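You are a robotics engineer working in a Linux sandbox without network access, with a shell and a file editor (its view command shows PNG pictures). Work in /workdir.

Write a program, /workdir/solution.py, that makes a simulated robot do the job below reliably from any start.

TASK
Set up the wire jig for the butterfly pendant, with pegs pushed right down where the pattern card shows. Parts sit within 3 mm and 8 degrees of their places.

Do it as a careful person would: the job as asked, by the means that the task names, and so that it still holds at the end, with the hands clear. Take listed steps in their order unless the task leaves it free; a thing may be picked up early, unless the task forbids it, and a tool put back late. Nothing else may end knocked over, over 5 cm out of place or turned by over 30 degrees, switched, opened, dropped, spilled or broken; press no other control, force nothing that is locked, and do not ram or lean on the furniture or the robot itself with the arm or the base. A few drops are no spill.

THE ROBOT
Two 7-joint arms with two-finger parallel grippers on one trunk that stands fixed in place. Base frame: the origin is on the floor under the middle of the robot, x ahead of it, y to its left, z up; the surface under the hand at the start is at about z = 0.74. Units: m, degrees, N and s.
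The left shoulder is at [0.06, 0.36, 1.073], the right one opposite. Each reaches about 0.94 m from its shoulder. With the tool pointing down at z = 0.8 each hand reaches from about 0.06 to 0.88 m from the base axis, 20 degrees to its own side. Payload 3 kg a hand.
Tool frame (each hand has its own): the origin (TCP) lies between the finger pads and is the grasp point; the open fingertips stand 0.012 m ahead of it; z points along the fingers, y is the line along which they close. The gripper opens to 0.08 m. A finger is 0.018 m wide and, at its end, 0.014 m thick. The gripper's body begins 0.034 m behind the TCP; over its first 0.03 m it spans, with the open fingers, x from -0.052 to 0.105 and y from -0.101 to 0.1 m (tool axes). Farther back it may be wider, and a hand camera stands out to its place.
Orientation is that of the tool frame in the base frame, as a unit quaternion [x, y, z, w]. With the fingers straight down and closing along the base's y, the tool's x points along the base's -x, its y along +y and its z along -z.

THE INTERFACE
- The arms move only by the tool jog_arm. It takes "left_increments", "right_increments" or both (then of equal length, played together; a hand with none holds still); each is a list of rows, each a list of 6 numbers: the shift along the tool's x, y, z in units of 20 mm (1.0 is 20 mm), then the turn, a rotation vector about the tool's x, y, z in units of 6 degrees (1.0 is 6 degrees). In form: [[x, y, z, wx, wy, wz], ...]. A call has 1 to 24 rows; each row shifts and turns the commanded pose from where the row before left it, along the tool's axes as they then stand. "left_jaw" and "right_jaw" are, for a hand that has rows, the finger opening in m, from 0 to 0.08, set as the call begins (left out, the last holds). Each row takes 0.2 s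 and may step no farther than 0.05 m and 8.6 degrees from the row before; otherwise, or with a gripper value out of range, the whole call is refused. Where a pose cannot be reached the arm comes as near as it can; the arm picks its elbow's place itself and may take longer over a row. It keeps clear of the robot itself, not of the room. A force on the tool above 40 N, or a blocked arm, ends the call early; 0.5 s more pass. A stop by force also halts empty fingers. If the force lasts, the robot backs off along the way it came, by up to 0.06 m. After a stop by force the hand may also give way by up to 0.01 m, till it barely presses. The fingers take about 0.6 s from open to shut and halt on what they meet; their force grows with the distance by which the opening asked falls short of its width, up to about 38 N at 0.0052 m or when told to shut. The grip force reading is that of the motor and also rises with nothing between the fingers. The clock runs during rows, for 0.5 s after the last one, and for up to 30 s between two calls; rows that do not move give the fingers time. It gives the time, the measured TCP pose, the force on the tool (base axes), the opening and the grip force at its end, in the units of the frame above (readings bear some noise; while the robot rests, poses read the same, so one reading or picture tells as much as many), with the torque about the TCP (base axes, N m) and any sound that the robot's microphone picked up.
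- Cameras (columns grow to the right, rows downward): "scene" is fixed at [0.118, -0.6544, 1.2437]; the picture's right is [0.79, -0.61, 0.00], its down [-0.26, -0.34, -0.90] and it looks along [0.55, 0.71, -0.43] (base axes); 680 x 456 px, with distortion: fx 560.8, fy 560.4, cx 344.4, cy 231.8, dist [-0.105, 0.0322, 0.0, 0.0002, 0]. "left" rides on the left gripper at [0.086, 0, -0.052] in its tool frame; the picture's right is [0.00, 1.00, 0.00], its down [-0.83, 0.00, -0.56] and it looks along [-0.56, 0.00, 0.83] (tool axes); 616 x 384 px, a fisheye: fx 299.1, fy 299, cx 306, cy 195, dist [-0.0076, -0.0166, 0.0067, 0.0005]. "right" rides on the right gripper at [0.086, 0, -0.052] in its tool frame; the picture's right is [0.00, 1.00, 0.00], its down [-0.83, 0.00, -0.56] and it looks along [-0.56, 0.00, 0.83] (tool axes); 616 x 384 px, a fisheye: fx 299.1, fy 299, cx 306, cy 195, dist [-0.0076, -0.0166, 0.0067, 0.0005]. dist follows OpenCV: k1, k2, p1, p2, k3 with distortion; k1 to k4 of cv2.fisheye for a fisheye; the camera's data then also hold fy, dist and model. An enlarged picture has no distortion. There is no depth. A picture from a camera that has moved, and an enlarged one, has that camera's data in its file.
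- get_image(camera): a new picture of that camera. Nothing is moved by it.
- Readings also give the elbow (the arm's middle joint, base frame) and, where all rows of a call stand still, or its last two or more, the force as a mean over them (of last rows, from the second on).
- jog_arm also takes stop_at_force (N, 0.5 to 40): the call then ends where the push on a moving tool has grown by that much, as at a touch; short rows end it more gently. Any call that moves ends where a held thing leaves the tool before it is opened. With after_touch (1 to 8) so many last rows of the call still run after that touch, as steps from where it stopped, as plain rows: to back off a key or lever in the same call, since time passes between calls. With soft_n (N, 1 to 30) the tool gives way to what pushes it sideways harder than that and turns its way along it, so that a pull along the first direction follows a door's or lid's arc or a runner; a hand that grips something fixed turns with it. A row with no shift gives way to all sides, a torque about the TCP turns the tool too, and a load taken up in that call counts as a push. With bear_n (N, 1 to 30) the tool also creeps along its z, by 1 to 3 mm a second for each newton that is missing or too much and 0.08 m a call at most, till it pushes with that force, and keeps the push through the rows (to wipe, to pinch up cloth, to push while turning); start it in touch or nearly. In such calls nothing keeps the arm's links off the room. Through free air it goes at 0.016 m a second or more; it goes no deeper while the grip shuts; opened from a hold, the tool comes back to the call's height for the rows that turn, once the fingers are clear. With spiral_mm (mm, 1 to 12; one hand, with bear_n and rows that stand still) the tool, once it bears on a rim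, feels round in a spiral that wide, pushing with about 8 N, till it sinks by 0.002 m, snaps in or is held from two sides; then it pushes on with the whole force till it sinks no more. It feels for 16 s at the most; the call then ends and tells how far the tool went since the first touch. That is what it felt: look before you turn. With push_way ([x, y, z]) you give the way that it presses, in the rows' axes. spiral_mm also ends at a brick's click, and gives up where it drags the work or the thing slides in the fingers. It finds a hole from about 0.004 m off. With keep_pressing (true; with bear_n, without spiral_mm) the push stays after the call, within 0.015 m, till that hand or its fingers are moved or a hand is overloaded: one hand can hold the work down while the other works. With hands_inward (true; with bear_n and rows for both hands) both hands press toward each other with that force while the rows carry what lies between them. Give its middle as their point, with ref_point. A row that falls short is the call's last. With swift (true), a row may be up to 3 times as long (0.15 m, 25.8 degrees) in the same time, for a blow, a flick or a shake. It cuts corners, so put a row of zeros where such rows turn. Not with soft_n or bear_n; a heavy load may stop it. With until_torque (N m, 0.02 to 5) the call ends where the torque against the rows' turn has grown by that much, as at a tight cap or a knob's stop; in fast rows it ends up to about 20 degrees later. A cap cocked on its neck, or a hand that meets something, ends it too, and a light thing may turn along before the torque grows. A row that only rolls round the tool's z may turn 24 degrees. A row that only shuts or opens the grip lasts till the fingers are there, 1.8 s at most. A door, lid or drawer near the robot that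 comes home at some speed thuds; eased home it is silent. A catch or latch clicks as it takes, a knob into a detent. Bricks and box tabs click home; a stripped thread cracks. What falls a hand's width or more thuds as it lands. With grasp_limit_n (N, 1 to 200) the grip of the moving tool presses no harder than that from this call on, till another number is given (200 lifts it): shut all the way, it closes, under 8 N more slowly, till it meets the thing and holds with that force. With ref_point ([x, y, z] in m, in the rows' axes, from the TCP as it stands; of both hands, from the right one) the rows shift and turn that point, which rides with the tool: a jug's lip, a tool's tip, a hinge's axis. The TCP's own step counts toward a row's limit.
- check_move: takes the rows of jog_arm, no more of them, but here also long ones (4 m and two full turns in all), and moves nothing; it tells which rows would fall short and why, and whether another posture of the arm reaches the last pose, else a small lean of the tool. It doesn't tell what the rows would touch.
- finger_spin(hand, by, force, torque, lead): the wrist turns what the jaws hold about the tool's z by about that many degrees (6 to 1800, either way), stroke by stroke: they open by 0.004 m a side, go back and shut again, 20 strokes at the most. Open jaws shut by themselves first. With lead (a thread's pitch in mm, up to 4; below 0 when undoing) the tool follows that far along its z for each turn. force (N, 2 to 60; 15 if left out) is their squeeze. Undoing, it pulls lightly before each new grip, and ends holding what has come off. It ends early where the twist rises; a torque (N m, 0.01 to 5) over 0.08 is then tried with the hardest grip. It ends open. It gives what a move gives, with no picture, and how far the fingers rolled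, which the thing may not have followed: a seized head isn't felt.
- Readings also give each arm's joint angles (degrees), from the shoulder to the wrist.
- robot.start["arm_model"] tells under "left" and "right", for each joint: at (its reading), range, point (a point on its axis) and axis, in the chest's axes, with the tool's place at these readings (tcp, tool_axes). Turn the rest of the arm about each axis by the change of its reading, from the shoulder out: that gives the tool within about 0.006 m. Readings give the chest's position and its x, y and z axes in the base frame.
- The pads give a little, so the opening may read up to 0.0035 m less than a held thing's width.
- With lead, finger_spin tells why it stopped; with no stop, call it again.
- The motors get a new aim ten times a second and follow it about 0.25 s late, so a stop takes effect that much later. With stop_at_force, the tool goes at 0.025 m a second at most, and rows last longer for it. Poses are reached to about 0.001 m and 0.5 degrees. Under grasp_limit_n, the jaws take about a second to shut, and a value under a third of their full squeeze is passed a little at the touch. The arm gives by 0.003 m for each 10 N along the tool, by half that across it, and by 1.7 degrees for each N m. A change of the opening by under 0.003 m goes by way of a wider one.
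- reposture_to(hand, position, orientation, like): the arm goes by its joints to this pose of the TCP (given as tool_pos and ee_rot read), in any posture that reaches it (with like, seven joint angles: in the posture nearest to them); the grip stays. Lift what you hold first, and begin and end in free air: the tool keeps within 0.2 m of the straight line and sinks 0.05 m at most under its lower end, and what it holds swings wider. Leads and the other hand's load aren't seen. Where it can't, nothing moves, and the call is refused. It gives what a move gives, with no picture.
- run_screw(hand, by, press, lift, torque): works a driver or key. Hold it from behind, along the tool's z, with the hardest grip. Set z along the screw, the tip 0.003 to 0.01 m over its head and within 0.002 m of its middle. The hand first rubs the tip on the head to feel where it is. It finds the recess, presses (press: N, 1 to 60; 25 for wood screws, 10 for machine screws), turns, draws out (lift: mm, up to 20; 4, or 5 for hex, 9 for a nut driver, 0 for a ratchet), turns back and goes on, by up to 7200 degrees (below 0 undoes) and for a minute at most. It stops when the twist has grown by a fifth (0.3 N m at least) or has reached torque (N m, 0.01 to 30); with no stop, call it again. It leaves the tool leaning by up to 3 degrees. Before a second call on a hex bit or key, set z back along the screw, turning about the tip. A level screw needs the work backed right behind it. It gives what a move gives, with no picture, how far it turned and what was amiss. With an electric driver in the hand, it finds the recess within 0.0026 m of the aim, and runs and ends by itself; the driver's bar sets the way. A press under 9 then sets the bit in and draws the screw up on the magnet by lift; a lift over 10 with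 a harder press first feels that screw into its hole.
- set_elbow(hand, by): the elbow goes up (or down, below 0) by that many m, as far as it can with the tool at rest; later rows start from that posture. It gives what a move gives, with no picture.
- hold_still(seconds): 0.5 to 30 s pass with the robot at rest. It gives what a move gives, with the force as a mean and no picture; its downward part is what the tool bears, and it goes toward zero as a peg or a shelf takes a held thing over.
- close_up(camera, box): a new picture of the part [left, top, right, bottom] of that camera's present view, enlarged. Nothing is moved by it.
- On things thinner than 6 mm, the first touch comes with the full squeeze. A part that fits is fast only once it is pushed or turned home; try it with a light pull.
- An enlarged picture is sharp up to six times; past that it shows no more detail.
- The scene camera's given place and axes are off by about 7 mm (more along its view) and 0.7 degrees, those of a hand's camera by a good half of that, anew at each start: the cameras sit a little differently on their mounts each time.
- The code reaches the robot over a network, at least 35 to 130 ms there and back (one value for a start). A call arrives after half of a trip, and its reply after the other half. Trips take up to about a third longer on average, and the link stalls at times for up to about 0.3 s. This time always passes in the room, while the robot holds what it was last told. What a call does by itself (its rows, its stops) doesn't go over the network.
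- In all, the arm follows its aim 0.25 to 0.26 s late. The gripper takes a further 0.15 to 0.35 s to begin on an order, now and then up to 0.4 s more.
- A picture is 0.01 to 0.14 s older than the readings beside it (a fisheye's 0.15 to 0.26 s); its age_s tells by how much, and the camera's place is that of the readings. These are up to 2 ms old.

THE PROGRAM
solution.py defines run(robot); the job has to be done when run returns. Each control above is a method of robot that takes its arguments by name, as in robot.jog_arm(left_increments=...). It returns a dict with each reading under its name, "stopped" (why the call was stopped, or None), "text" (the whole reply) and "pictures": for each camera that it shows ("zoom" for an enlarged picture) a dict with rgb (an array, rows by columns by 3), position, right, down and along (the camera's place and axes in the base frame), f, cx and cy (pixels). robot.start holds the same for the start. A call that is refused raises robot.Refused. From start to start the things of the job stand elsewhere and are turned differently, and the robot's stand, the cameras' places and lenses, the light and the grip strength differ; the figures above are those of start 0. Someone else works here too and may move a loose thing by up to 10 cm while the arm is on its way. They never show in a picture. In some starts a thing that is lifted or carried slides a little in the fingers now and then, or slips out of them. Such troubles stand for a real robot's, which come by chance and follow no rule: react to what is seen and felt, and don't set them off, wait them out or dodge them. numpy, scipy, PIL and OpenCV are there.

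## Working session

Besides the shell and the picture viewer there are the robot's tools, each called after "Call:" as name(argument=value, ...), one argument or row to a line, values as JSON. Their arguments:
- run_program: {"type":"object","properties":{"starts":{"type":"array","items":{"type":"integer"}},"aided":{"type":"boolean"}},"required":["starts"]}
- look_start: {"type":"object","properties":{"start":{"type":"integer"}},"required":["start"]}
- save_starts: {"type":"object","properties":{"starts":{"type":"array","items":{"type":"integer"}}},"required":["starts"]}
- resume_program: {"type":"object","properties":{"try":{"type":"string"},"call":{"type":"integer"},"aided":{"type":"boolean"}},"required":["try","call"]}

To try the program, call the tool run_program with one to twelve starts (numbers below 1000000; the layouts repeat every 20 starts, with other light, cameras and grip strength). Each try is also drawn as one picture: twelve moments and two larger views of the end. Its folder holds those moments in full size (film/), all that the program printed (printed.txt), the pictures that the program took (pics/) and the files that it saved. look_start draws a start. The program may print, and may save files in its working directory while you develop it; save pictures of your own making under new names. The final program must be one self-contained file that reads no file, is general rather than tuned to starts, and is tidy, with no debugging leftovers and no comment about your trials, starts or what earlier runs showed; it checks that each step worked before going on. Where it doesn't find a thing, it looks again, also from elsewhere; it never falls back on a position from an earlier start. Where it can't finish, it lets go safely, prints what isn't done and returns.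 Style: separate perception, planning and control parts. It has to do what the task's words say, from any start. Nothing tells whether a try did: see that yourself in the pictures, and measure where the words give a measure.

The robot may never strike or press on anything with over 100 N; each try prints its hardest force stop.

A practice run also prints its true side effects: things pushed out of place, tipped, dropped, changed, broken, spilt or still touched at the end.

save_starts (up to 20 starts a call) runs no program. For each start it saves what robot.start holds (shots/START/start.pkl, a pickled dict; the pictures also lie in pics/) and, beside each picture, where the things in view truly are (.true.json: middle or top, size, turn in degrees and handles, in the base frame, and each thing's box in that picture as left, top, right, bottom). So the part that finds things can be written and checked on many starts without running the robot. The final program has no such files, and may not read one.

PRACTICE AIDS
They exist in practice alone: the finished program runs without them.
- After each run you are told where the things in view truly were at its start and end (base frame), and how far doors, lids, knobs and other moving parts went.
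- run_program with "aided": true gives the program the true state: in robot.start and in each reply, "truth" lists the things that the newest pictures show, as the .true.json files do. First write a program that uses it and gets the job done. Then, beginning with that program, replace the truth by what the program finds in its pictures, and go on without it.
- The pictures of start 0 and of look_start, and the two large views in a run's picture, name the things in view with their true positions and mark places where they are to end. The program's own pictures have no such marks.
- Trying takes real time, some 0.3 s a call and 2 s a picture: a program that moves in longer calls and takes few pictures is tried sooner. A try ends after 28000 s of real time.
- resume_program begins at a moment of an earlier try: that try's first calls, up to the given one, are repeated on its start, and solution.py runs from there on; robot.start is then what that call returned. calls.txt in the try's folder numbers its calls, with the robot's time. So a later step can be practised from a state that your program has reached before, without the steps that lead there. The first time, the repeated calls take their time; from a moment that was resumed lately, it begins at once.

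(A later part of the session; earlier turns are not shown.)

Call:
run_program(
  starts=[3004,3025,3040,3061,3082,3103,3126,3147,3169,3195,3218,3239],
)

```text
start 3004: the program ran to its end; ended at 763 s after 410 calls; force stops 0; side effects: none; picture: runs/027_start3004/film.png
truly, at the start (base frame, m): wire jig plate middle [0.77, 0.0, 0.748], turned -90.0 degrees; blue jig peg middle [0.65, 0.232, 0.755], turned -120.0 degrees; gold jig peg middle [0.765, 0.379, 0.755], turned 160.0 degrees; red jig peg middle [0.78, 0.241, 0.761], turned 88.0 degrees; black jig peg middle [0.829, 0.288, 0.761], turned 88.0 degrees; black jig peg middle [0.835, 0.134, 0.746], turned -148.0 degrees; black jig peg middle [0.739, -0.39, 0.746], turned 57.0 degrees; red jig peg middle [0.77, -0.192, 0.761], turned 90.0 degrees; blue jig peg middle [0.77, -0.24, 0.761], turned 90.0 degrees; red jig peg middle [0.77, -0.288, 0.761], turned 90.0 degrees; black jig peg middle [0.787, -0.142, 0.746], turned 98.0 degrees; gold jig peg middle [0.879, -0.259, 0.755], turned -131.0 degrees; green jig peg middle [0.731, 0.194, 0.761], turned 88.0 degrees; green jig peg middle [0.722, -0.192, 0.761], turned 90.0 degrees; green jig peg middle [0.779, 0.193, 0.761], turned 88.0 degrees; dark peg block middle [0.77, -0.24, 0.749], turned -90.0 degrees
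truly, at the end (base frame, m): wire jig plate middle [0.77, 0.0, 0.748], turned -90.0 degrees; blue jig peg middle [0.734, 0.036, 0.759], turned -164.0 degrees; gold jig peg middle [0.806, 0.055, 0.759], turned 130.0 degrees; red jig peg middle [0.716, 0.001, 0.759], turned 74.0 degrees; black jig peg middle [0.824, -0.017, 0.759], turned 43.0 degrees; black jig peg middle [0.77, 0.036, 0.759], turned -155.0 degrees; black jig peg middle [0.824, 0.019, 0.759], turned -104.0 degrees; red jig peg middle [0.752, 0.001, 0.759], turned 120.0 degrees; blue jig peg middle [0.734, -0.036, 0.759], turned 150.0 degrees; red jig peg middle [0.788, 0.0, 0.759], turned 120.0 degrees; black jig peg middle [0.77, -0.036, 0.759], turned -121.0 degrees; gold jig peg middle [0.806, -0.053, 0.759], turned -131.0 degrees; green jig peg middle [0.731, 0.194, 0.761], turned 88.0 degrees; green jig peg middle [0.722, -0.191, 0.761], turned 90.0 degrees; dark peg block middle [0.77, -0.239, 0.749], turned -90.0 degrees; pale peg block middle [0.78, 0.241, 0.749], turned -92.0 degrees
gold peg set in B2
Taking stock again: the fingers meet something beside a blue peg
gold peg set in B8
red peg set in G5
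red peg set in E5
blue peg set in F7
red peg set in C5
Taking stock again: a black peg is not where it was
black peg set in D3
black peg set in D7
black peg set in A4
blue peg set in F3
black peg set in A6
The jig is set up.

start 3025: the program ran to its end; ended at 604 s after 337 calls; force stops 0; side effects: none; picture: runs/027_start3025/film.png
truly, at the start (base frame, m): wire jig plate middle [0.583, 0.084, 0.748], turned 123.0 degrees; blue jig peg middle [0.433, 0.295, 0.755], turned 9.0 degrees; gold jig peg middle [0.752, 0.478, 0.755], turned -59.0 degrees; red jig peg middle [0.68, 0.335, 0.761], turned 88.0 degrees; black jig peg middle [0.816, 0.339, 0.746], turned 28.0 degrees; black jig peg middle [0.726, 0.285, 0.761], turned 88.0 degrees; black jig peg middle [0.723, -0.286, 0.746], turned -110.0 degrees; red jig peg middle [0.67, -0.092, 0.761], turned 90.0 degrees; blue jig peg middle [0.67, -0.14, 0.761], turned 90.0 degrees; red jig peg middle [0.67, -0.188, 0.761], turned 90.0 degrees; black jig peg middle [0.767, -0.12, 0.746], turned -177.0 degrees; gold jig peg middle [0.782, -0.289, 0.755], turned -105.0 degrees; green jig peg middle [0.63, 0.289, 0.761], turned 88.0 degrees; green jig peg middle [0.622, -0.092, 0.761], turned 90.0 degrees; green jig peg middle [0.678, 0.287, 0.761], turned 88.0 degrees; dark peg block middle [0.67, -0.14, 0.749], turned -90.0 degrees
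truly, at the end (base frame, m): wire jig plate middle [0.583, 0.084, 0.748], turned 123.0 degrees; blue jig peg middle [0.593, 0.134, 0.759], turned -6.0 degrees; gold jig peg middle [0.523, 0.109, 0.759], turned -103.0 degrees; red jig peg middle [0.628, 0.113, 0.759], turned 57.0 degrees; black jig peg middle [0.602, 0.053, 0.759], turned 95.0 degrees; black jig peg middle [0.563, 0.114, 0.759], turned 87.0 degrees; black jig peg middle [0.527, 0.07, 0.759], turned -136.0 degrees; red jig peg middle [0.568, 0.074, 0.759], turned 105.0 degrees; blue jig peg middle [0.632, 0.073, 0.759], turned 105.0 degrees; red jig peg middle [0.598, 0.094, 0.759], turned 136.0 degrees; black jig peg middle [0.547, 0.039, 0.759], turned 87.0 degrees; gold jig peg middle [0.582, 0.019, 0.759], turned -91.0 degrees; green jig peg middle [0.63, 0.289, 0.761], turned 88.0 degrees; pale peg block middle [0.68, 0.335, 0.749], turned -92.0 degrees; green jig peg middle [0.678, 0.287, 0.761], turned 88.0 degrees; teal beaded t-shirt middle [0.875, 0.45, 0.773], its own corners (two of the hem, then the upper outer ends) [[0.956, 0.459, 0.741], [0.884, 0.447, 0.741], [0.827, 0.549, 0.741], [0.931, 0.375, 0.741]], the middle of its top edge [0.789, 0.475, 0.748], 20% lying open
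gold peg set in B8
blue peg set in F7
red peg set in G5
black peg set in D7
red peg set in C5
blue peg set in F3
red peg set in E5
black peg set in A6
gold peg set in B2
black peg set in D3
black peg set in A4
The jig is set up.

start 3040: the program ran to its end; ended at 592 s after 325 calls; force stops 0; side effects: none; picture: runs/027_start3040/film.png
truly, at the start (base frame, m): wire jig plate middle [0.583, 0.028, 0.748], turned -79.0 degrees; blue jig peg middle [0.619, 0.389, 0.749], turned 179.0 degrees; gold jig peg middle [0.677, 0.326, 0.761], turned 89.0 degrees; red jig peg middle [0.676, 0.278, 0.761], turned 89.0 degrees; black jig peg middle [0.736, 0.407, 0.746], turned 43.0 degrees; black jig peg middle [0.716, 0.179, 0.746], turned 176.0 degrees; black jig peg middle [0.643, -0.332, 0.746], turned 120.0 degrees; red jig peg middle [0.665, -0.135, 0.761], turned 87.0 degrees; blue jig peg middle [0.663, -0.183, 0.761], turned 87.0 degrees; red jig peg middle [0.661, -0.231, 0.761], turned 87.0 degrees; black jig peg middle [0.726, -0.051, 0.746], turned 60.0 degrees; gold jig peg middle [0.734, -0.294, 0.755], turned 151.0 degrees; green jig peg middle [0.627, 0.231, 0.761], turned 89.0 degrees; green jig peg middle [0.675, 0.23, 0.761], turned 89.0 degrees; pale peg block middle [0.676, 0.278, 0.749], turned -91.0 degrees; green jig peg middle [0.617, -0.133, 0.761], turned 87.0 degrees
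truly, at the end (base frame, m): wire jig plate middle [0.583, 0.028, 0.748], turned -79.0 degrees; blue jig peg middle [0.541, 0.056, 0.759], turned 78.0 degrees; gold jig peg middle [0.607, 0.088, 0.759], turned 89.0 degrees; red jig peg middle [0.6, 0.032, 0.759], turned 73.0 degrees; black jig peg middle [0.589, -0.007, 0.759], turned -51.0 degrees; black jig peg middle [0.639, 0.021, 0.759], turned 133.0 degrees; black jig peg middle [0.576, 0.064, 0.759], turned -61.0 degrees; red jig peg middle [0.53, 0.017, 0.759], turned 101.0 degrees; blue jig peg middle [0.554, -0.014, 0.759], turned 58.0 degrees; red jig peg middle [0.565, 0.025, 0.759], turned 103.0 degrees; black jig peg middle [0.632, 0.056, 0.759], turned -149.0 degrees; gold jig peg middle [0.629, -0.018, 0.759], turned -179.0 degrees; pale peg block middle [0.676, 0.278, 0.749], turned -91.0 degrees; green jig peg middle [0.627, 0.231, 0.761], turned 89.0 degrees; green jig peg middle [0.675, 0.23, 0.761], turned 89.0 degrees; dark peg block middle [0.662, -0.183, 0.749], turned -93.0 degrees
gold peg set in B8
gold peg set in B2
red peg set in C5
red peg set in G5
blue peg set in F7
red peg set in E5
black peg set in D7
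blue peg set in F3
black peg set in A6
black peg set in A4
black peg set in D3
The jig is set up.

start 3061: the program ran to its end; ended at 519 s after 311 calls; force stops 0; side effects: none; picture: runs/027_start3061/film.png
truly, at the start (base frame, m): wire jig plate middle [0.587, -0.024, 0.748], turned 57.0 degrees; blue jig peg middle [0.64, 0.254, 0.761], turned 89.0 degrees; gold jig peg middle [0.688, 0.253, 0.761], turned 89.0 degrees; red jig peg middle [0.687, 0.205, 0.761], turned 89.0 degrees; black jig peg middle [0.736, 0.253, 0.761], turned 89.0 degrees; black jig peg middle [0.747, 0.016, 0.746], turned -155.0 degrees; black jig peg middle [0.637, -0.431, 0.746], turned -17.0 degrees; red jig peg middle [0.622, -0.181, 0.755], turned -176.0 degrees; blue jig peg middle [0.656, -0.292, 0.761], turned 92.0 degrees; red jig peg middle [0.657, -0.34, 0.761], turned 92.0 degrees; black jig peg middle [0.719, -0.182, 0.746], turned 94.0 degrees; gold jig peg middle [0.705, -0.338, 0.761], turned 92.0 degrees; green jig peg middle [0.639, 0.158, 0.761], turned 89.0 degrees; green jig peg middle [0.687, 0.157, 0.761], turned 89.0 degrees; pale peg block middle [0.687, 0.205, 0.749], turned -91.0 degrees; teal beaded t-shirt middle [0.876, 0.301, 0.774], its own corners (two of the hem, then the upper outer ends) [[0.955, 0.309, 0.741], [0.884, 0.297, 0.741], [0.827, 0.399, 0.741], [0.93, 0.226, 0.741]], the middle of its top edge [0.789, 0.325, 0.748], 20% lying open
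truly, at the end (base frame, m): wire jig plate middle [0.587, -0.024, 0.748], turned 57.0 degrees; blue jig peg middle [0.636, -0.013, 0.759], turned 59.0 degrees; gold jig peg middle [0.587, 0.041, 0.759], turned 90.0 degrees; red jig peg middle [0.572, -0.014, 0.759], turned 74.0 degrees; black jig peg middle [0.552, 0.021, 0.759], turned 89.0 degrees; black jig peg middle [0.567, -0.054, 0.759], turned -121.0 degrees; black jig peg middle [0.532, -0.009, 0.759], turned -179.0 degrees; red jig peg middle [0.632, -0.053, 0.759], turned -161.0 degrees; blue jig peg middle [0.598, -0.074, 0.759], turned 122.0 degrees; red jig peg middle [0.602, -0.034, 0.759], turned 91.0 degrees; black jig peg middle [0.606, 0.007, 0.759], turned 104.0 degrees; gold jig peg middle [0.527, -0.049, 0.759], turned 122.0 degrees; dark peg block middle [0.656, -0.291, 0.749], turned -88.0 degrees; green jig peg middle [0.607, -0.245, 0.761], turned 92.0 degrees; pale peg block middle [0.688, 0.206, 0.749], turned -90.0 degrees; green jig peg middle [0.639, 0.158, 0.761], turned 90.0 degrees
red peg set in G5
blue peg set in F7
gold peg set in B8
black peg set in A6
red peg set in C5
blue peg set in F3
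gold peg set in B2
red peg set in E5
black peg set in D3
black peg set in D7
black peg set in A4
The jig is set up.

start 3082: the program ran to its end; ended at 461 s after 284 calls; force stops 0; side effects: none; picture: runs/027_start3082/film.png
truly, at the start (base frame, m): wire jig plate middle [0.641, 0.046, 0.748], turned 57.0 degrees; blue jig peg middle [0.731, 0.454, 0.755], turned -141.0 degrees; gold jig peg middle [0.663, 0.321, 0.761], turned 82.0 degrees; red jig peg middle [0.657, 0.274, 0.761], turned 82.0 degrees; black jig peg middle [0.72, 0.385, 0.746], turned -121.0 degrees; black jig peg middle [0.698, 0.22, 0.761], turned 82.0 degrees; black jig peg middle [0.688, -0.312, 0.746], turned -121.0 degrees; red jig peg middle [0.67, -0.142, 0.761], turned 90.0 degrees; blue jig peg middle [0.67, -0.19, 0.761], turned 90.0 degrees; red jig peg middle [0.67, -0.238, 0.761], turned 90.0 degrees; black jig peg middle [0.718, -0.142, 0.761], turned 90.0 degrees; gold jig peg middle [0.75, -0.299, 0.755], turned 56.0 degrees; green jig peg middle [0.603, 0.233, 0.761], turned 82.0 degrees; green jig peg middle [0.65, 0.226, 0.761], turned 82.0 degrees; green jig peg middle [0.622, -0.142, 0.761], turned 90.0 degrees; pale peg block middle [0.657, 0.274, 0.749], turned -98.0 degrees
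truly, at the end (base frame, m): wire jig plate middle [0.641, 0.046, 0.748], turned 57.0 degrees; blue jig peg middle [0.691, 0.057, 0.759], turned 174.0 degrees; gold jig peg middle [0.64, 0.111, 0.759], turned 23.0 degrees; red jig peg middle [0.626, 0.056, 0.759], turned 67.0 degrees; black jig peg middle [0.586, 0.06, 0.759], turned -44.0 degrees; black jig peg middle [0.605, 0.09, 0.759], turned 82.0 degrees; black jig peg middle [0.66, 0.076, 0.759], turned -107.0 degrees; red jig peg middle [0.686, 0.017, 0.759], turned 90.0 degrees; blue jig peg middle [0.652, -0.004, 0.759], turned 74.0 degrees; red jig peg middle [0.656, 0.037, 0.759], turned 75.0 degrees; black jig peg middle [0.622, 0.015, 0.759], turned 105.0 degrees; gold jig peg middle [0.582, 0.02, 0.759], turned 87.0 degrees; green jig peg middle [0.602, 0.234, 0.761], turned 82.0 degrees; pale peg block middle [0.656, 0.275, 0.749], turned -98.0 degrees; green jig peg middle [0.65, 0.227, 0.761], turned 82.0 degrees; dark peg block middle [0.67, -0.189, 0.749], turned -90.0 degrees
blue peg set in F7
gold peg set in B2
gold peg set in B8
red peg set in C5
black peg set in A6
red peg set in G5
black peg set in D3
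blue peg set in F3
red peg set in E5
black peg set in A4
black peg set in D7
The jig is set up.

start 3103: the program ran to its end; ended at 556 s after 318 calls; force stops 0; side effects: none; picture: runs/027_start3103/film.png
truly, at the start (base frame, m): wire jig plate middle [0.526, -0.042, 0.748], turned -5.0 degrees; blue jig peg middle [0.523, 0.22, 0.755], turned -83.0 degrees; gold jig peg middle [0.812, 0.251, 0.755], turned 45.0 degrees; red jig peg middle [0.67, 0.24, 0.761], turned 90.0 degrees; black jig peg middle [0.711, 0.381, 0.746], turned 178.0 degrees; black jig peg middle [0.675, 0.149, 0.746], turned 160.0 degrees; black jig peg middle [0.516, -0.186, 0.746], turned -91.0 degrees; red jig peg middle [0.67, -0.192, 0.761], turned 90.0 degrees; blue jig peg middle [0.67, -0.24, 0.761], turned 90.0 degrees; red jig peg middle [0.67, -0.288, 0.761], turned 90.0 degrees; black jig peg middle [0.691, -0.072, 0.746], turned -84.0 degrees; gold jig peg middle [0.771, -0.282, 0.752], turned -90.0 degrees; green jig peg middle [0.622, 0.192, 0.761], turned 90.0 degrees; green jig peg middle [0.67, 0.192, 0.761], turned 90.0 degrees; pale peg block middle [0.67, 0.24, 0.749], turned -90.0 degrees; green jig peg middle [0.622, -0.192, 0.761], turned 90.0 degrees
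truly, at the end (base frame, m): wire jig plate middle [0.526, -0.042, 0.748], turned -5.0 degrees; blue jig peg middle [0.487, -0.074, 0.759], turned -112.0 degrees; gold jig peg middle [0.476, -0.002, 0.759], turned 15.0 degrees; red jig peg middle [0.528, -0.024, 0.759], turned 59.0 degrees; black jig peg middle [0.562, -0.045, 0.759], turned -31.0 degrees; black jig peg middle [0.49, -0.039, 0.759], turned 14.0 degrees; black jig peg middle [0.512, 0.013, 0.759], turned -105.0 degrees; red jig peg middle [0.521, -0.095, 0.759], turned 90.0 degrees; blue jig peg middle [0.559, -0.081, 0.759], turned 120.0 degrees; red jig peg middle [0.525, -0.06, 0.759], turned -150.0 degrees; black jig peg middle [0.548, 0.011, 0.759], turned -119.0 degrees; gold jig peg middle [0.583, -0.011, 0.759], turned -40.0 degrees; pale peg block middle [0.67, 0.24, 0.749], turned -90.0 degrees; dark peg block middle [0.67, -0.239, 0.749], turned -90.0 degrees; green jig peg middle [0.622, 0.192, 0.761], turned 90.0 degrees; green jig peg middle [0.622, -0.191, 0.761], turned 90.0 degrees
gold peg set in B2
blue peg set in F3
red peg set in C5
red peg set in G5
blue peg set in F7
red peg set in E5
black peg set in D7
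black peg set in D3
black peg set in A6
black peg set in A4
gold peg set in B8
The jig is set up.

start 3126: the program ran to its end; ended at 559 s after 323 calls; force stops 0; side effects: none; picture: runs/027_start3126/film.png
truly, at the start (base frame, m): wire jig plate middle [0.635, 0.073, 0.748], turned 35.0 degrees; blue jig peg middle [0.535, 0.404, 0.755], turned -29.0 degrees; gold jig peg middle [0.725, 0.437, 0.755], turned 154.0 degrees; red jig peg middle [0.667, 0.292, 0.761], turned 88.0 degrees; black jig peg middle [0.716, 0.339, 0.761], turned 88.0 degrees; black jig peg middle [0.75, 0.241, 0.746], turned 175.0 degrees; black jig peg middle [0.55, -0.274, 0.746], turned 108.0 degrees; red jig peg middle [0.786, -0.202, 0.755], turned 123.0 degrees; blue jig peg middle [0.679, -0.201, 0.761], turned 99.0 degrees; red jig peg middle [0.686, -0.249, 0.761], turned 99.0 degrees; black jig peg middle [0.652, -0.091, 0.746], turned -10.0 degrees; gold jig peg middle [0.734, -0.242, 0.761], turned 99.0 degrees; green jig peg middle [0.625, -0.161, 0.761], turned 99.0 degrees; green jig peg middle [0.617, 0.246, 0.761], turned 88.0 degrees; dark peg block middle [0.679, -0.201, 0.749], turned -81.0 degrees; green jig peg middle [0.665, 0.244, 0.761], turned 88.0 degrees
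truly, at the end (base frame, m): wire jig plate middle [0.635, 0.073, 0.748], turned 35.0 degrees; blue jig peg middle [0.685, 0.065, 0.759], turned -60.0 degrees; gold jig peg middle [0.659, 0.134, 0.759], turned 140.0 degrees; red jig peg middle [0.624, 0.088, 0.759], turned 58.0 degrees; black jig peg middle [0.618, 0.128, 0.759], turned 58.0 degrees; black jig peg middle [0.59, 0.107, 0.759], turned -47.0 degrees; black jig peg middle [0.606, 0.052, 0.759], turned -121.0 degrees; red jig peg middle [0.666, 0.029, 0.759], turned 153.0 degrees; blue jig peg middle [0.626, 0.023, 0.759], turned 113.0 degrees; red jig peg middle [0.645, 0.059, 0.759], turned 52.0 degrees; black jig peg middle [0.664, 0.094, 0.759], turned -179.0 degrees; gold jig peg middle [0.57, 0.072, 0.759], turned 128.0 degrees; green jig peg middle [0.617, 0.246, 0.761], turned 88.0 degrees; pale peg block middle [0.667, 0.292, 0.749], turned -92.0 degrees; green jig peg middle [0.665, 0.244, 0.761], turned 88.0 degrees; dark peg block middle [0.679, -0.201, 0.749], turned -81.0 degrees
gold peg set in B8
blue peg set in F7
red peg set in G5
red peg set in C5
black peg set in A6
blue peg set in F3
gold peg set in B2
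red peg set in E5
black peg set in A4
black peg set in D7
black peg set in D3
The jig is set up.

start 3147: the program ran to its end; ended at 509 s after 299 calls; force stops 0; side effects: none; picture: runs/027_start3147/film.png
truly, at the start (base frame, m): wire jig plate middle [0.574, 0.174, 0.748], turned 12.0 degrees; blue jig peg middle [0.61, 0.513, 0.755], turned -116.0 degrees; gold jig peg middle [0.67, 0.438, 0.761], turned 90.0 degrees; red jig peg middle [0.67, 0.39, 0.761], turned 90.0 degrees; black jig peg middle [0.743, 0.533, 0.746], turned -79.0 degrees; black jig peg middle [0.721, 0.239, 0.746], turned 84.0 degrees; black jig peg middle [0.622, -0.138, 0.761], turned 90.0 degrees; red jig peg middle [0.67, -0.042, 0.761], turned 90.0 degrees; blue jig peg middle [0.67, -0.09, 0.761], turned 90.0 degrees; red jig peg middle [0.679, -0.246, 0.755], turned -70.0 degrees; black jig peg middle [0.683, 0.028, 0.746], turned 58.0 degrees; gold jig peg middle [0.718, -0.138, 0.761], turned 90.0 degrees; dark peg block middle [0.67, -0.09, 0.749], turned -90.0 degrees; green jig peg middle [0.622, -0.042, 0.761], turned 90.0 degrees; green jig peg middle [0.622, 0.342, 0.761], turned 90.0 degrees; green jig peg middle [0.67, 0.342, 0.761], turned 90.0 degrees
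truly, at the end (base frame, m): wire jig plate middle [0.574, 0.174, 0.748], turned 12.0 degrees; blue jig peg middle [0.616, 0.147, 0.759], turned -146.0 degrees; gold jig peg middle [0.619, 0.221, 0.759], turned 45.0 degrees; red jig peg middle [0.57, 0.192, 0.759], turned 75.0 degrees; black jig peg middle [0.539, 0.166, 0.759], turned -14.0 degrees; black jig peg middle [0.61, 0.182, 0.759], turned -14.0 degrees; black jig peg middle [0.544, 0.223, 0.759], turned 120.0 degrees; red jig peg middle [0.578, 0.156, 0.759], turned 179.0 degrees; blue jig peg middle [0.546, 0.131, 0.759], turned 90.0 degrees; red jig peg middle [0.585, 0.121, 0.759], turned -39.0 degrees; black jig peg middle [0.58, 0.231, 0.759], turned -95.0 degrees; gold jig peg middle [0.514, 0.198, 0.759], turned 153.0 degrees; green jig peg middle [0.622, 0.34, 0.761], turned 90.0 degrees; green jig peg middle [0.67, 0.34, 0.761], turned 90.0 degrees; pale peg block middle [0.67, 0.388, 0.749], turned -90.0 degrees; teal beaded t-shirt middle [0.876, 0.501, 0.774], its own corners (two of the hem, then the upper outer ends) [[0.955, 0.509, 0.741], [0.884, 0.497, 0.741], [0.827, 0.599, 0.741], [0.93, 0.426, 0.741]], the middle of its top edge [0.789, 0.525, 0.748], 20% lying open
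blue peg set in F7
red peg set in G5
gold peg set in B8
red peg set in C5
red peg set in E5
blue peg set in F3
black peg set in A4
black peg set in D3
black peg set in D7
black peg set in A6
gold peg set in B2
The jig is set up.

start 3169: the program ran to its end; ended at 677 s after 363 calls; force stops 0; side effects: none; picture: runs/027_start3169/film.png
truly, at the start (base frame, m): wire jig plate middle [0.527, 0.05, 0.748], turned 167.0 degrees; blue jig peg middle [0.605, 0.391, 0.749], turned 175.0 degrees; gold jig peg middle [0.644, 0.43, 0.755], turned 171.0 degrees; red jig peg middle [0.658, 0.331, 0.761], turned -13.0 degrees; black jig peg middle [0.779, 0.327, 0.746], turned 20.0 degrees; black jig peg middle [0.751, 0.247, 0.746], turned -4.0 degrees; black jig peg middle [0.553, -0.258, 0.746], turned -90.0 degrees; red jig peg middle [0.738, -0.077, 0.755], turned -113.0 degrees; blue jig peg middle [0.649, -0.188, 0.761], turned 91.0 degrees; red jig peg middle [0.65, -0.236, 0.761], turned 91.0 degrees; black jig peg middle [0.677, -0.046, 0.746], turned -130.0 degrees; gold jig peg middle [0.713, -0.288, 0.752], turned 0.0 degrees; green jig peg middle [0.601, 0.24, 0.761], turned 84.0 degrees; green jig peg middle [0.648, 0.236, 0.761], turned 84.0 degrees; pale peg block middle [0.653, 0.283, 0.749], turned -96.0 degrees; green jig peg middle [0.601, -0.141, 0.761], turned 91.0 degrees
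truly, at the end (base frame, m): wire jig plate middle [0.527, 0.05, 0.748], turned 167.0 degrees; blue jig peg middle [0.57, 0.077, 0.759], turned -80.0 degrees; gold jig peg middle [0.466, 0.027, 0.759], turned 124.0 degrees; red jig peg middle [0.539, 0.103, 0.759], turned -43.0 degrees; black jig peg middle [0.532, -0.007, 0.759], turned -76.0 degrees; black jig peg middle [0.492, 0.058, 0.759], turned -29.0 degrees; black jig peg middle [0.562, 0.043, 0.759], turned 159.0 degrees; red jig peg middle [0.523, 0.032, 0.759], turned -99.0 degrees; blue jig peg middle [0.5, 0.093, 0.759], turned 105.0 degrees; red jig peg middle [0.531, 0.067, 0.759], turned 166.0 degrees; black jig peg middle [0.497, 0.001, 0.759], turned -79.0 degrees; gold jig peg middle [0.572, 0.003, 0.759], turned -176.0 degrees; pale peg block middle [0.653, 0.283, 0.749], turned -96.0 degrees; green jig peg middle [0.601, 0.24, 0.761], turned 84.0 degrees; green jig peg middle [0.648, 0.236, 0.761], turned 84.0 degrees; dark peg block middle [0.649, -0.188, 0.749], turned -89.0 degrees
gold peg set in B8
red peg set in C5
red peg set in G5
blue peg set in F7
red peg set in E5
blue peg set in F3
black peg set in A4
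black peg set in A6
black peg set in D3
gold peg set in B2
black peg set in D7
The jig is set up.

start 3195: the program ran to its end; ended at 731 s after 395 calls; force stops 0; side effects: none; picture: runs/027_start3195/film.png
truly, at the start (base frame, m): wire jig plate middle [0.608, 0.106, 0.748], turned 163.0 degrees; blue jig peg middle [0.709, 0.444, 0.755], turned 86.0 degrees; gold jig peg middle [0.824, 0.355, 0.755], turned -71.0 degrees; red jig peg middle [0.713, 0.337, 0.761], turned 88.0 degrees; black jig peg middle [0.762, 0.384, 0.761], turned 88.0 degrees; black jig peg middle [0.77, 0.163, 0.746], turned -22.0 degrees; black jig peg middle [0.65, -0.214, 0.761], turned 95.0 degrees; red jig peg middle [0.804, -0.041, 0.755], turned -44.0 degrees; blue jig peg middle [0.694, -0.162, 0.761], turned 95.0 degrees; red jig peg middle [0.703, -0.263, 0.748], turned -174.0 degrees; black jig peg middle [0.793, -0.108, 0.746], turned 97.0 degrees; gold jig peg middle [0.746, -0.206, 0.761], turned 95.0 degrees; green jig peg middle [0.664, 0.291, 0.761], turned 88.0 degrees; green jig peg middle [0.712, 0.29, 0.761], turned 88.0 degrees; green jig peg middle [0.642, -0.118, 0.761], turned 95.0 degrees; pale peg block middle [0.713, 0.337, 0.749], turned -92.0 degrees
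truly, at the end (base frame, m): wire jig plate middle [0.608, 0.106, 0.748], turned 163.0 degrees; blue jig peg middle [0.585, 0.151, 0.759], turned 56.0 degrees; gold jig peg middle [0.546, 0.087, 0.759], turned -101.0 degrees; red jig peg middle [0.624, 0.157, 0.759], turned 73.0 degrees; black jig peg middle [0.643, 0.095, 0.759], turned 13.0 degrees; black jig peg middle [0.574, 0.06, 0.759], turned -113.0 degrees; black jig peg middle [0.609, 0.049, 0.759], turned 109.0 degrees; red jig peg middle [0.602, 0.089, 0.759], turned -102.0 degrees; blue jig peg middle [0.654, 0.13, 0.759], turned 79.0 degrees; red jig peg middle [0.613, 0.123, 0.759], turned -17.0 degrees; black jig peg middle [0.574, 0.117, 0.759], turned 20.0 degrees; gold jig peg middle [0.649, 0.056, 0.759], turned 109.0 degrees; green jig peg middle [0.664, 0.291, 0.761], turned 88.0 degrees; pale peg block middle [0.713, 0.338, 0.749], turned -92.0 degrees; green jig peg middle [0.712, 0.29, 0.761], turned 88.0 degrees; dark peg block middle [0.694, -0.162, 0.749], turned -86.0 degrees
blue peg set in F7
gold peg set in B8
Taking stock again: a red peg is not where it was
red peg set in G5
blue peg set in F3
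gold peg set in B2
black peg set in A4
black peg set in A6
red peg set in C5
black peg set in D7
red peg set in E5
black peg set in D3
Taking stock again: a peg has left its hole
black peg set in A6
The jig is set up.

start 3218: the program ran to its end; ended at 596 s after 327 calls; force stops 0; side effects: none; picture: runs/027_start3218/film.png
truly, at the start (base frame, m): wire jig plate middle [0.627, 0.123, 0.748], turned -4.0 degrees; blue jig peg middle [0.619, 0.331, 0.755], turned -91.0 degrees; gold jig peg middle [0.788, 0.437, 0.755], turned 46.0 degrees; red jig peg middle [0.786, 0.337, 0.761], turned 91.0 degrees; black jig peg middle [0.833, 0.386, 0.761], turned 91.0 degrees; black jig peg middle [0.806, 0.149, 0.746], turned 95.0 degrees; black jig peg middle [0.668, -0.138, 0.746], turned -38.0 degrees; red jig peg middle [0.779, 0.054, 0.755], turned 106.0 degrees; blue jig peg middle [0.779, -0.142, 0.761], turned 92.0 degrees; red jig peg middle [0.858, -0.25, 0.755], turned -10.0 degrees; black jig peg middle [0.804, -0.008, 0.746], turned 5.0 degrees; gold jig peg middle [0.837, -0.292, 0.755], turned -159.0 degrees; green jig peg middle [0.74, 0.287, 0.761], turned 91.0 degrees; green jig peg middle [0.788, 0.289, 0.761], turned 91.0 degrees; pale peg block middle [0.786, 0.337, 0.749], turned -89.0 degrees; green jig peg middle [0.729, -0.096, 0.761], turned 92.0 degrees
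truly, at the end (base frame, m): wire jig plate middle [0.626, 0.123, 0.748], turned -4.0 degrees; blue jig peg middle [0.588, 0.09, 0.759], turned -121.0 degrees; gold jig peg middle [0.575, 0.163, 0.759], turned -28.0 degrees; red jig peg middle [0.625, 0.105, 0.759], turned 138.0 degrees; black jig peg middle [0.612, 0.178, 0.759], turned 79.0 degrees; black jig peg middle [0.662, 0.121, 0.759], turned -38.0 degrees; black jig peg middle [0.59, 0.126, 0.759], turned -5.0 degrees; red jig peg middle [0.627, 0.141, 0.759], turned 121.0 degrees; blue jig peg middle [0.66, 0.084, 0.759], turned 92.0 degrees; red jig peg middle [0.622, 0.069, 0.759], turned -10.0 degrees; black jig peg middle [0.648, 0.176, 0.759], turned -109.0 degrees; gold jig peg middle [0.683, 0.155, 0.759], turned -114.0 degrees; green jig peg middle [0.739, 0.288, 0.761], turned 92.0 degrees; pale peg block middle [0.785, 0.338, 0.749], turned -88.0 degrees; green jig peg middle [0.787, 0.29, 0.761], turned 92.0 degrees; dark peg block middle [0.779, -0.142, 0.749], turned -88.0 degrees
gold peg set in B2
blue peg set in F3
red peg set in C5
red peg set in G5
gold peg set in B8
black peg set in A4
red peg set in E5
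blue peg set in F7
black peg set in D7
black peg set in A6
black peg set in D3
The jig is set up.

start 3239: the program ran to its end; ended at 706 s after 365 calls; force stops 0; side effects: none; picture: runs/027_start3239/film.png
truly, at the start (base frame, m): wire jig plate middle [0.698, 0.095, 0.748], turned 95.0 degrees; blue jig peg middle [0.763, 0.445, 0.755], turned 50.0 degrees; gold jig peg middle [0.744, 0.49, 0.755], turned 23.0 degrees; red jig peg middle [0.72, 0.34, 0.761], turned 90.0 degrees; black jig peg middle [0.768, 0.388, 0.761], turned 90.0 degrees; black jig peg middle [0.742, 0.232, 0.746], turned -105.0 degrees; black jig peg middle [0.601, -0.231, 0.746], turned 170.0 degrees; red jig peg middle [0.72, -0.092, 0.761], turned 90.0 degrees; blue jig peg middle [0.72, -0.14, 0.761], turned 90.0 degrees; red jig peg middle [0.695, -0.268, 0.755], turned -38.0 degrees; black jig peg middle [0.798, -0.041, 0.746], turned -49.0 degrees; gold jig peg middle [0.824, -0.176, 0.752], turned 90.0 degrees; green jig peg middle [0.672, -0.092, 0.761], turned 90.0 degrees; dark peg block middle [0.72, -0.14, 0.749], turned -90.0 degrees; green jig peg middle [0.672, 0.292, 0.761], turned 90.0 degrees; green jig peg middle [0.72, 0.292, 0.761], turned 90.0 degrees
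truly, at the end (base frame, m): wire jig plate middle [0.698, 0.095, 0.748], turned 95.0 degrees; blue jig peg middle [0.731, 0.135, 0.759], turned 88.0 degrees; gold jig peg middle [0.657, 0.146, 0.759], turned 23.0 degrees; red jig peg middle [0.752, 0.1, 0.759], turned 75.0 degrees; black jig peg middle [0.695, 0.131, 0.759], turned 75.0 degrees; black jig peg middle [0.701, 0.059, 0.759], turned -63.0 degrees; black jig peg middle [0.646, 0.072, 0.759], turned -135.0 degrees; red jig peg middle [0.716, 0.096, 0.759], turned 158.0 degrees; blue jig peg middle [0.737, 0.062, 0.759], turned 150.0 degrees; red jig peg middle [0.68, 0.093, 0.759], turned -23.0 degrees; black jig peg middle [0.642, 0.109, 0.759], turned -114.0 degrees; gold jig peg middle [0.667, 0.039, 0.759], turned -50.0 degrees; green jig peg middle [0.672, 0.292, 0.761], turned 90.0 degrees; pale peg block middle [0.719, 0.34, 0.749], turned -90.0 degrees; green jig peg middle [0.719, 0.292, 0.761], turned 90.0 degrees; dark peg block middle [0.72, -0.141, 0.749], turned -90.0 degrees
gold peg set in B8
Taking stock again: stopped in row 7 (left hand): the held thing left the tool; the commanded pose is now the measured one
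red peg set in C5
black peg set in D7
red peg set in G5
red peg set in E5
blue peg set in F3
blue peg set in F7
black peg set in D3
black peg set in A6
gold peg set in B2
black peg set in A4
The jig is set up.
```

```bash
cd /workdir && ls runs | tail -15 && ls runs/027_start3195 && cat runs/027_start3195/printed.txt | tail -40 && wc solution.py && grep -n -i -E "truth|pickle|open\(|Recorder|imwrite|imread|np\.load|np\.save" solution.py
```

```text
026_start1012
026_start1016
026_start1017
027_start3004
027_start3025
027_start3040
027_start3061
027_start3082
027_start3103
027_start3126
027_start3147
027_start3169
027_start3195
027_start3218
027_start3239
calls.txt
film
film.png
pics
printed.txt
solution.py
blue peg set in F7
gold peg set in B8
Taking stock again: a red peg is not where it was
red peg set in G5
blue peg set in F3
gold peg set in B2
black peg set in A4
black peg set in A6
red peg set in C5
black peg set in D7
red peg set in E5
black peg set in D3
Taking stock again: a peg has left its hole
black peg set in A6
The jig is set up.
 1931 10223 90284 solution.py
```

View /workdir/runs/027_start3195/film.png

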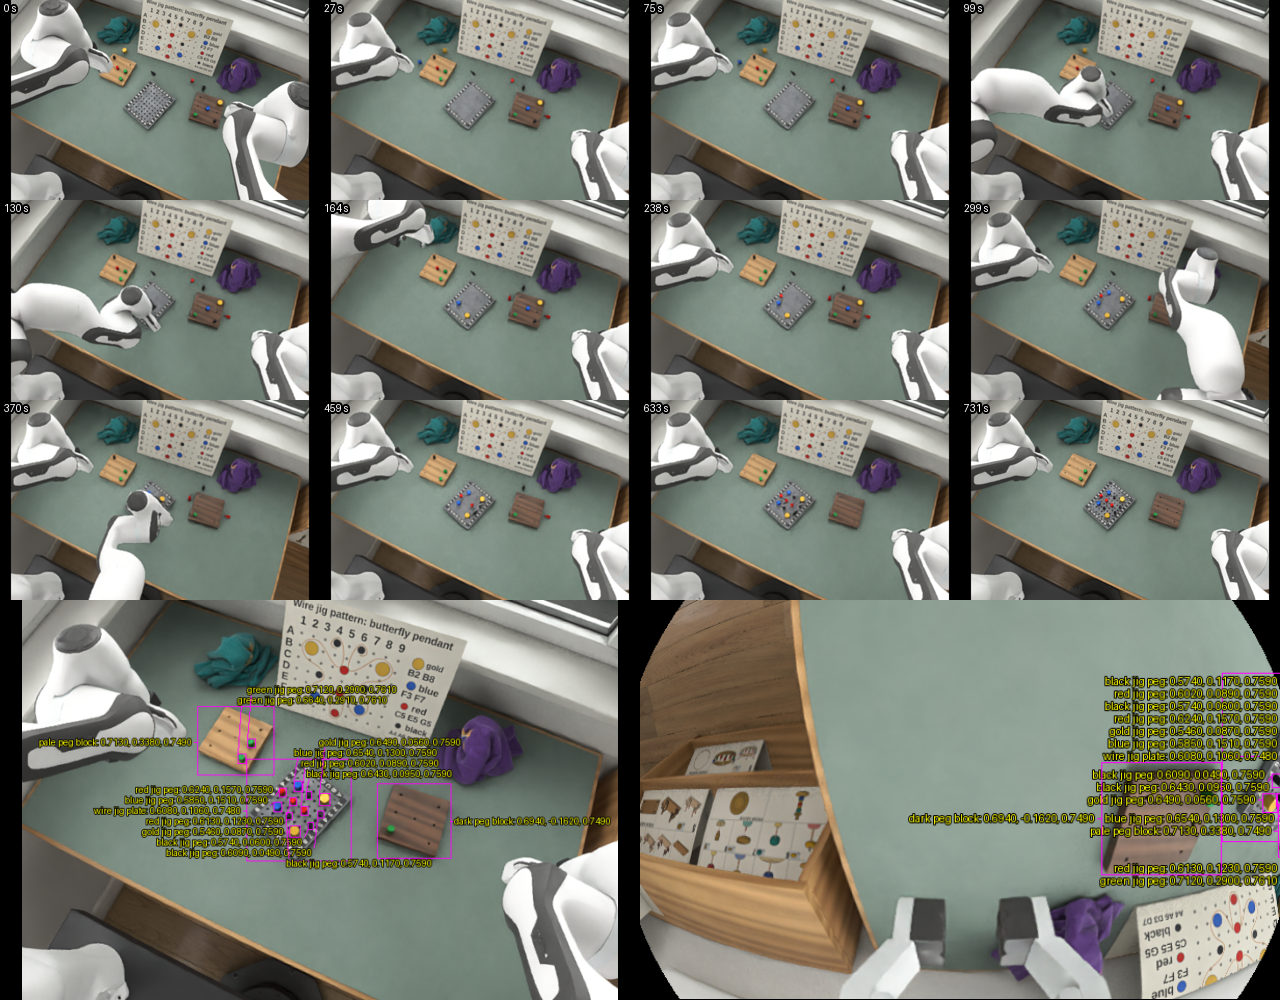

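```bash
cd /workdir && cmp solution.py runs/027_start3195/solution.py && echo same_file; python - <<'E'
import numpy as np
P={'B2':(0.649,0.056),'B8':(0.546,0.087),'F3':(0.654,0.130),'F7':(0.585,0.151),'C5':(0.602,0.089),'E5':(0.613,0.123),'G5':(0.624,0.157),'A6':(0.574,0.060),'A4':(0.609,0.049),'D3':(0.643,0.095),'D7':(0.574,0.117)}
c=np.array([0.608,0.106])
A=np.array([[(int(k[1])-5)*.018,-(ord(k[0])-68)*.018] for k in P]);B=np.array(list(P.values()))-c
a=A[:,0]+1j*A[:,1];b=B[:,0]+1j*B[:,1]
r=(b*np.conj(a)).sum();r/=abs(r)
print('turn',np.degrees(np.angle(r)),'errors mm',np.round(abs(a*r-b)*1e3,1))
E
ls runs/027_start3195/pics | wc -l; ls runs/027_start3195/pics | grep png | tr '\n' ' '; echo; cat dev/listpics.py; cat dev/mont.py; python dev/listpics.py 027_start3195 0 999 | cut -c1-150
```

```text
same_file
turn 162.60848426520394 errors mm [0.5 0.8 1.  0.6 0.6 0.4 0.5 0.7 0.1 0.7 0.4]
214
000_left.png 000_right.png 000_scene.png 004_left.png 007_left.png 009_left.png 011_left.png 015_right.png 017_right.png 020_right.png 022_right.png 026_zoom.png 029_zoom.png 031_zoom.png 034_zoom.png 038_zoom.png 040_zoom.png 043_zoom.png 045_zoom.png 048_right.png 049_zoom.png 054_zoom.png 057_zoom.png 066_zoom.png 067_zoom.png 077_zoom.png 079_zoom.png 083_zoom.png 091_zoom.png 092_zoom.png 100_zoom.png 106_zoom.png 109_zoom.png 112_left.png 115_left.png 117_left.png 119_left.png 123_right.png 125_right.png 128_right.png 130_right.png 132_right.png 133_zoom.png 137_zoom.png 140_zoom.png 142_zoom.png 149_zoom.png 150_zoom.png 158_zoom.png 162_zoom.png 164_zoom.png 171_zoom.png 172_zoom.png 181_zoom.png 183_zoom.png 185_zoom.png 193_zoom.png 194_zoom.png 201_zoom.png 204_zoom.png 206_zoom.png 213_zoom.png 214_zoom.png 222_zoom.png 226_zoom.png 228_zoom.png 247_zoom.png 248_zoom.png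 258_zoom.png 262_zoom.png 265_zoom.png 281_zoom.png 282_zoom.png 289_zoom.png 294_zoom.png 297_zoom.png 316_zoom.png 317_zoom.png 325_zoom.png 329_zoom.png 331_zoom.png 350_zoom.png 351_zoom.png 358_zoom.png 360_zoom.png 362_zoom.png 369_zoom.png 370_zoom.png 378_zoom.png 380_zoom.png 384_left.png 386_left.png 388_left.png 390_left.png 394_right.png 396_right.png 398_right.png 400_right.png 402_right.png 403_zoom.png 406_zoom.png 409_zoom.png 411_zoom.png 430_zoom.png 431_zoom.png 438_zoom.png 442_zoom.png 
import sys,json,glob,os,numpy as np
d='/workdir/runs/'+sys.argv[1]
lo,hi=int(sys.argv[2]),int(sys.argv[3])
calls={int(l.split()[0]):l.split()[1] for l in open(d+'/calls.txt')}
for f in sorted(glob.glob(d+'/pics/*.json'),key=lambda f:int(os.path.basename(f).split('_')[0])):
    n=int(os.path.basename(f).split('_')[0])
    if not lo<=n<=hi: continue
    j=json.load(open(f))
    if 'dist' in j: continue
    p=np.array(j['position']);a=np.array(j['along'])
    from PIL import Image
    w,h=Image.open(f[:-5]+'.png').size
    r=a+np.array(j['right'])*(w/2-j['cx'])/j['f']+np.array(j['down'])*(h/2-j['cy'])/j['f']
    q=p+r*(0.75-p[2])/r[2]
    print(os.path.basename(f)[:-5],'z%.2f'%p[2],q[:2].round(3),int(j['f']),end=' | ')
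import sys,cv2,numpy as np,glob
d='/workdir/runs/'+sys.argv[1]+'/pics/'
ims=[]
for n in sys.argv[2:]:
    f=glob.glob(d+'%03d_*.png'%int(n))[0]
    im=cv2.imread(f);im=cv2.resize(im,(440,440)) ;cv2.putText(im,n,(5,22),0,0.8,(0,255,255),2);ims.append(im)
while len(ims)%3: ims.append(ims[0]*0)
cv2.imwrite('/workdir/dev/m1.png',np.vstack([np.hstack(ims[i:i+3]) for i in range(0,len(ims),3)]))
026_zoom z0.95 [0.604 0.089] 390 | 029_zoom z1.01 [0.598 0.108] 486 | 031_zoom z0.95 [0.62  0.121] 390 | 034_zoom z0.90 [0.63  0.096] 390 | 038_zoom z
```

```bash
cd /workdir && for d in runs/027_*; do echo "== $d: $(grep -c 'peg set in' $d/printed.txt) set; $(tail -1 $d/printed.txt)"; grep -v -E 'peg set in|The jig is set up' $d/printed.txt; done; grep -n "left its hole" -B25 -A10 solution.py
```

```text
== runs/027_start3004: 11 set; The jig is set up.
Taking stock again: the fingers meet something beside a blue peg
Taking stock again: a black peg is not where it was
== runs/027_start3025: 11 set; The jig is set up.
== runs/027_start3040: 11 set; The jig is set up.
== runs/027_start3061: 11 set; The jig is set up.
== runs/027_start3082: 11 set; The jig is set up.
== runs/027_start3103: 11 set; The jig is set up.
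== runs/027_start3126: 11 set; The jig is set up.
== runs/027_start3147: 11 set; The jig is set up.
== runs/027_start3169: 11 set; The jig is set up.
== runs/027_start3195: 12 set; The jig is set up.
Taking stock again: a red peg is not where it was
Taking stock again: a peg has left its hole
== runs/027_start3218: 11 set; The jig is set up.
== runs/027_start3239: 11 set; The jig is set up.
Taking stock again: stopped in row 7 (left hand): the held thing left the tool; the commanded pose is now the measured one
1867-        self.scene.observe(self.view_from_above(peg.middle, 0.18, slant=24))
1868-
1869-    def clear_hands(self):
1870-        """Put down whatever is held and withdraw both hands."""
1871-        for arm in self.arms.values():
1872-            if arm.opening < 0.002:
1873-                arm.held = None
1874-        for arm in sorted(self.arms.values(), key=lambda arm: arm.held is not None):
1875-            if arm.pose.p[2] < TABLE_Z + HOVER + 0.01:
1876-                arm.lift(HOVER)
1877-            if arm.held:
1878-                self.put_down(arm)
1879-            self.park(arm)
1880-
1881-    def work(self):
1882-        """Set pegs until the plate shows the whole pattern."""
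1883-        self.survey()
1884-        while self.scene.open_cells():
1885-            track = next_peg(self.scene)
1886-            if track:
1887-                self.handle(track)
1888-            else:
1889-                self.search()
1890-        self.check_plate()
1891-        if self.scene.open_cells():
1892:            raise Setback("a peg has left its hole")
1893-
1894-    def run(self):
1895-        """Work on through setbacks for as long as the pattern keeps growing."""
1896-        setbacks, most_seated, done = 0, 0, False
1897-        while not done and setbacks < MOST_SETBACKS:
1898-            try:
1899-                self.clear_hands()
1900-                self.work()
1901-                done = True
1902-            except self.setbacks as setback:
```

```bash
cd /workdir && python dev/listpics.py 027_start3195 200 999 | tr '|' '\n'; python dev/mont.py 027_start3195 226 247 248 258 289 325 358 378 380 406 409 442
```

```text
201_zoom z0.88 [0.659 0.059] 911 
 204_zoom z0.95 [ 0.692 -0.205] 415 
 206_zoom z0.87 [ 0.667 -0.21 ] 833 
 213_zoom z0.86 [0.616 0.051] 537 
 214_zoom z0.86 [0.667 0.081] 1056 
 222_zoom z0.88 [0.62  0.054] 908 
 226_zoom z0.93 [0.757 0.122] 418 
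 228_zoom z0.85 [0.765 0.155] 897 
 247_zoom z0.84 [0.58  0.057] 516 
 248_zoom z0.84 [0.678 0.033] 1068 
 258_zoom z0.82 [0.594 0.053] 746 
 262_zoom z0.93 [ 0.699 -0.031] 416 
 265_zoom z0.85 [ 0.713 -0.064] 764 
 281_zoom z0.84 [0.608 0.088] 513 
 282_zoom z0.84 [0.711 0.088] 1062 
 289_zoom z0.85 [0.614 0.077] 873 
 294_zoom z0.93 [ 0.771 -0.085] 417 
 297_zoom z0.85 [ 0.803 -0.108] 897 
 316_zoom z0.84 [0.578 0.119] 515 
 317_zoom z0.84 [0.671 0.172] 1064 
 325_zoom z0.85 [0.588 0.125] 855 
 329_zoom z0.93 [ 0.739 -0.265] 418 
 331_zoom z0.85 [ 0.704 -0.272] 769 
 350_zoom z0.84 [0.615 0.119] 521 
 351_zoom z0.84 [0.645 0.015] 1075 
 358_zoom z0.85 [0.617 0.109] 882 
 360_zoom z0.95 [0.783 0.347] 418 
 362_zoom z0.86 [0.783 0.384] 824 
 369_zoom z0.85 [0.642 0.088] 534 
 370_zoom z0.85 [0.642 0.005] 1060 
 378_zoom z0.86 [0.646 0.081] 889 
 380_zoom z0.98 [0.651 0.084] 416 
 403_zoom z1.02 [1.233 0.281] 845 
 406_zoom z0.98 [0.653 0.084] 416 
 409_zoom z0.94 [0.606 0.037] 416 
 411_zoom z0.86 [0.579 0.058] 787 
 430_zoom z0.84 [0.579 0.058] 519 
 431_zoom z0.84 [0.683 0.03 ] 1070 
 438_zoom z0.85 [0.589 0.055] 865 
 442_zoom z0.99 [0.653 0.085] 418 
 
```

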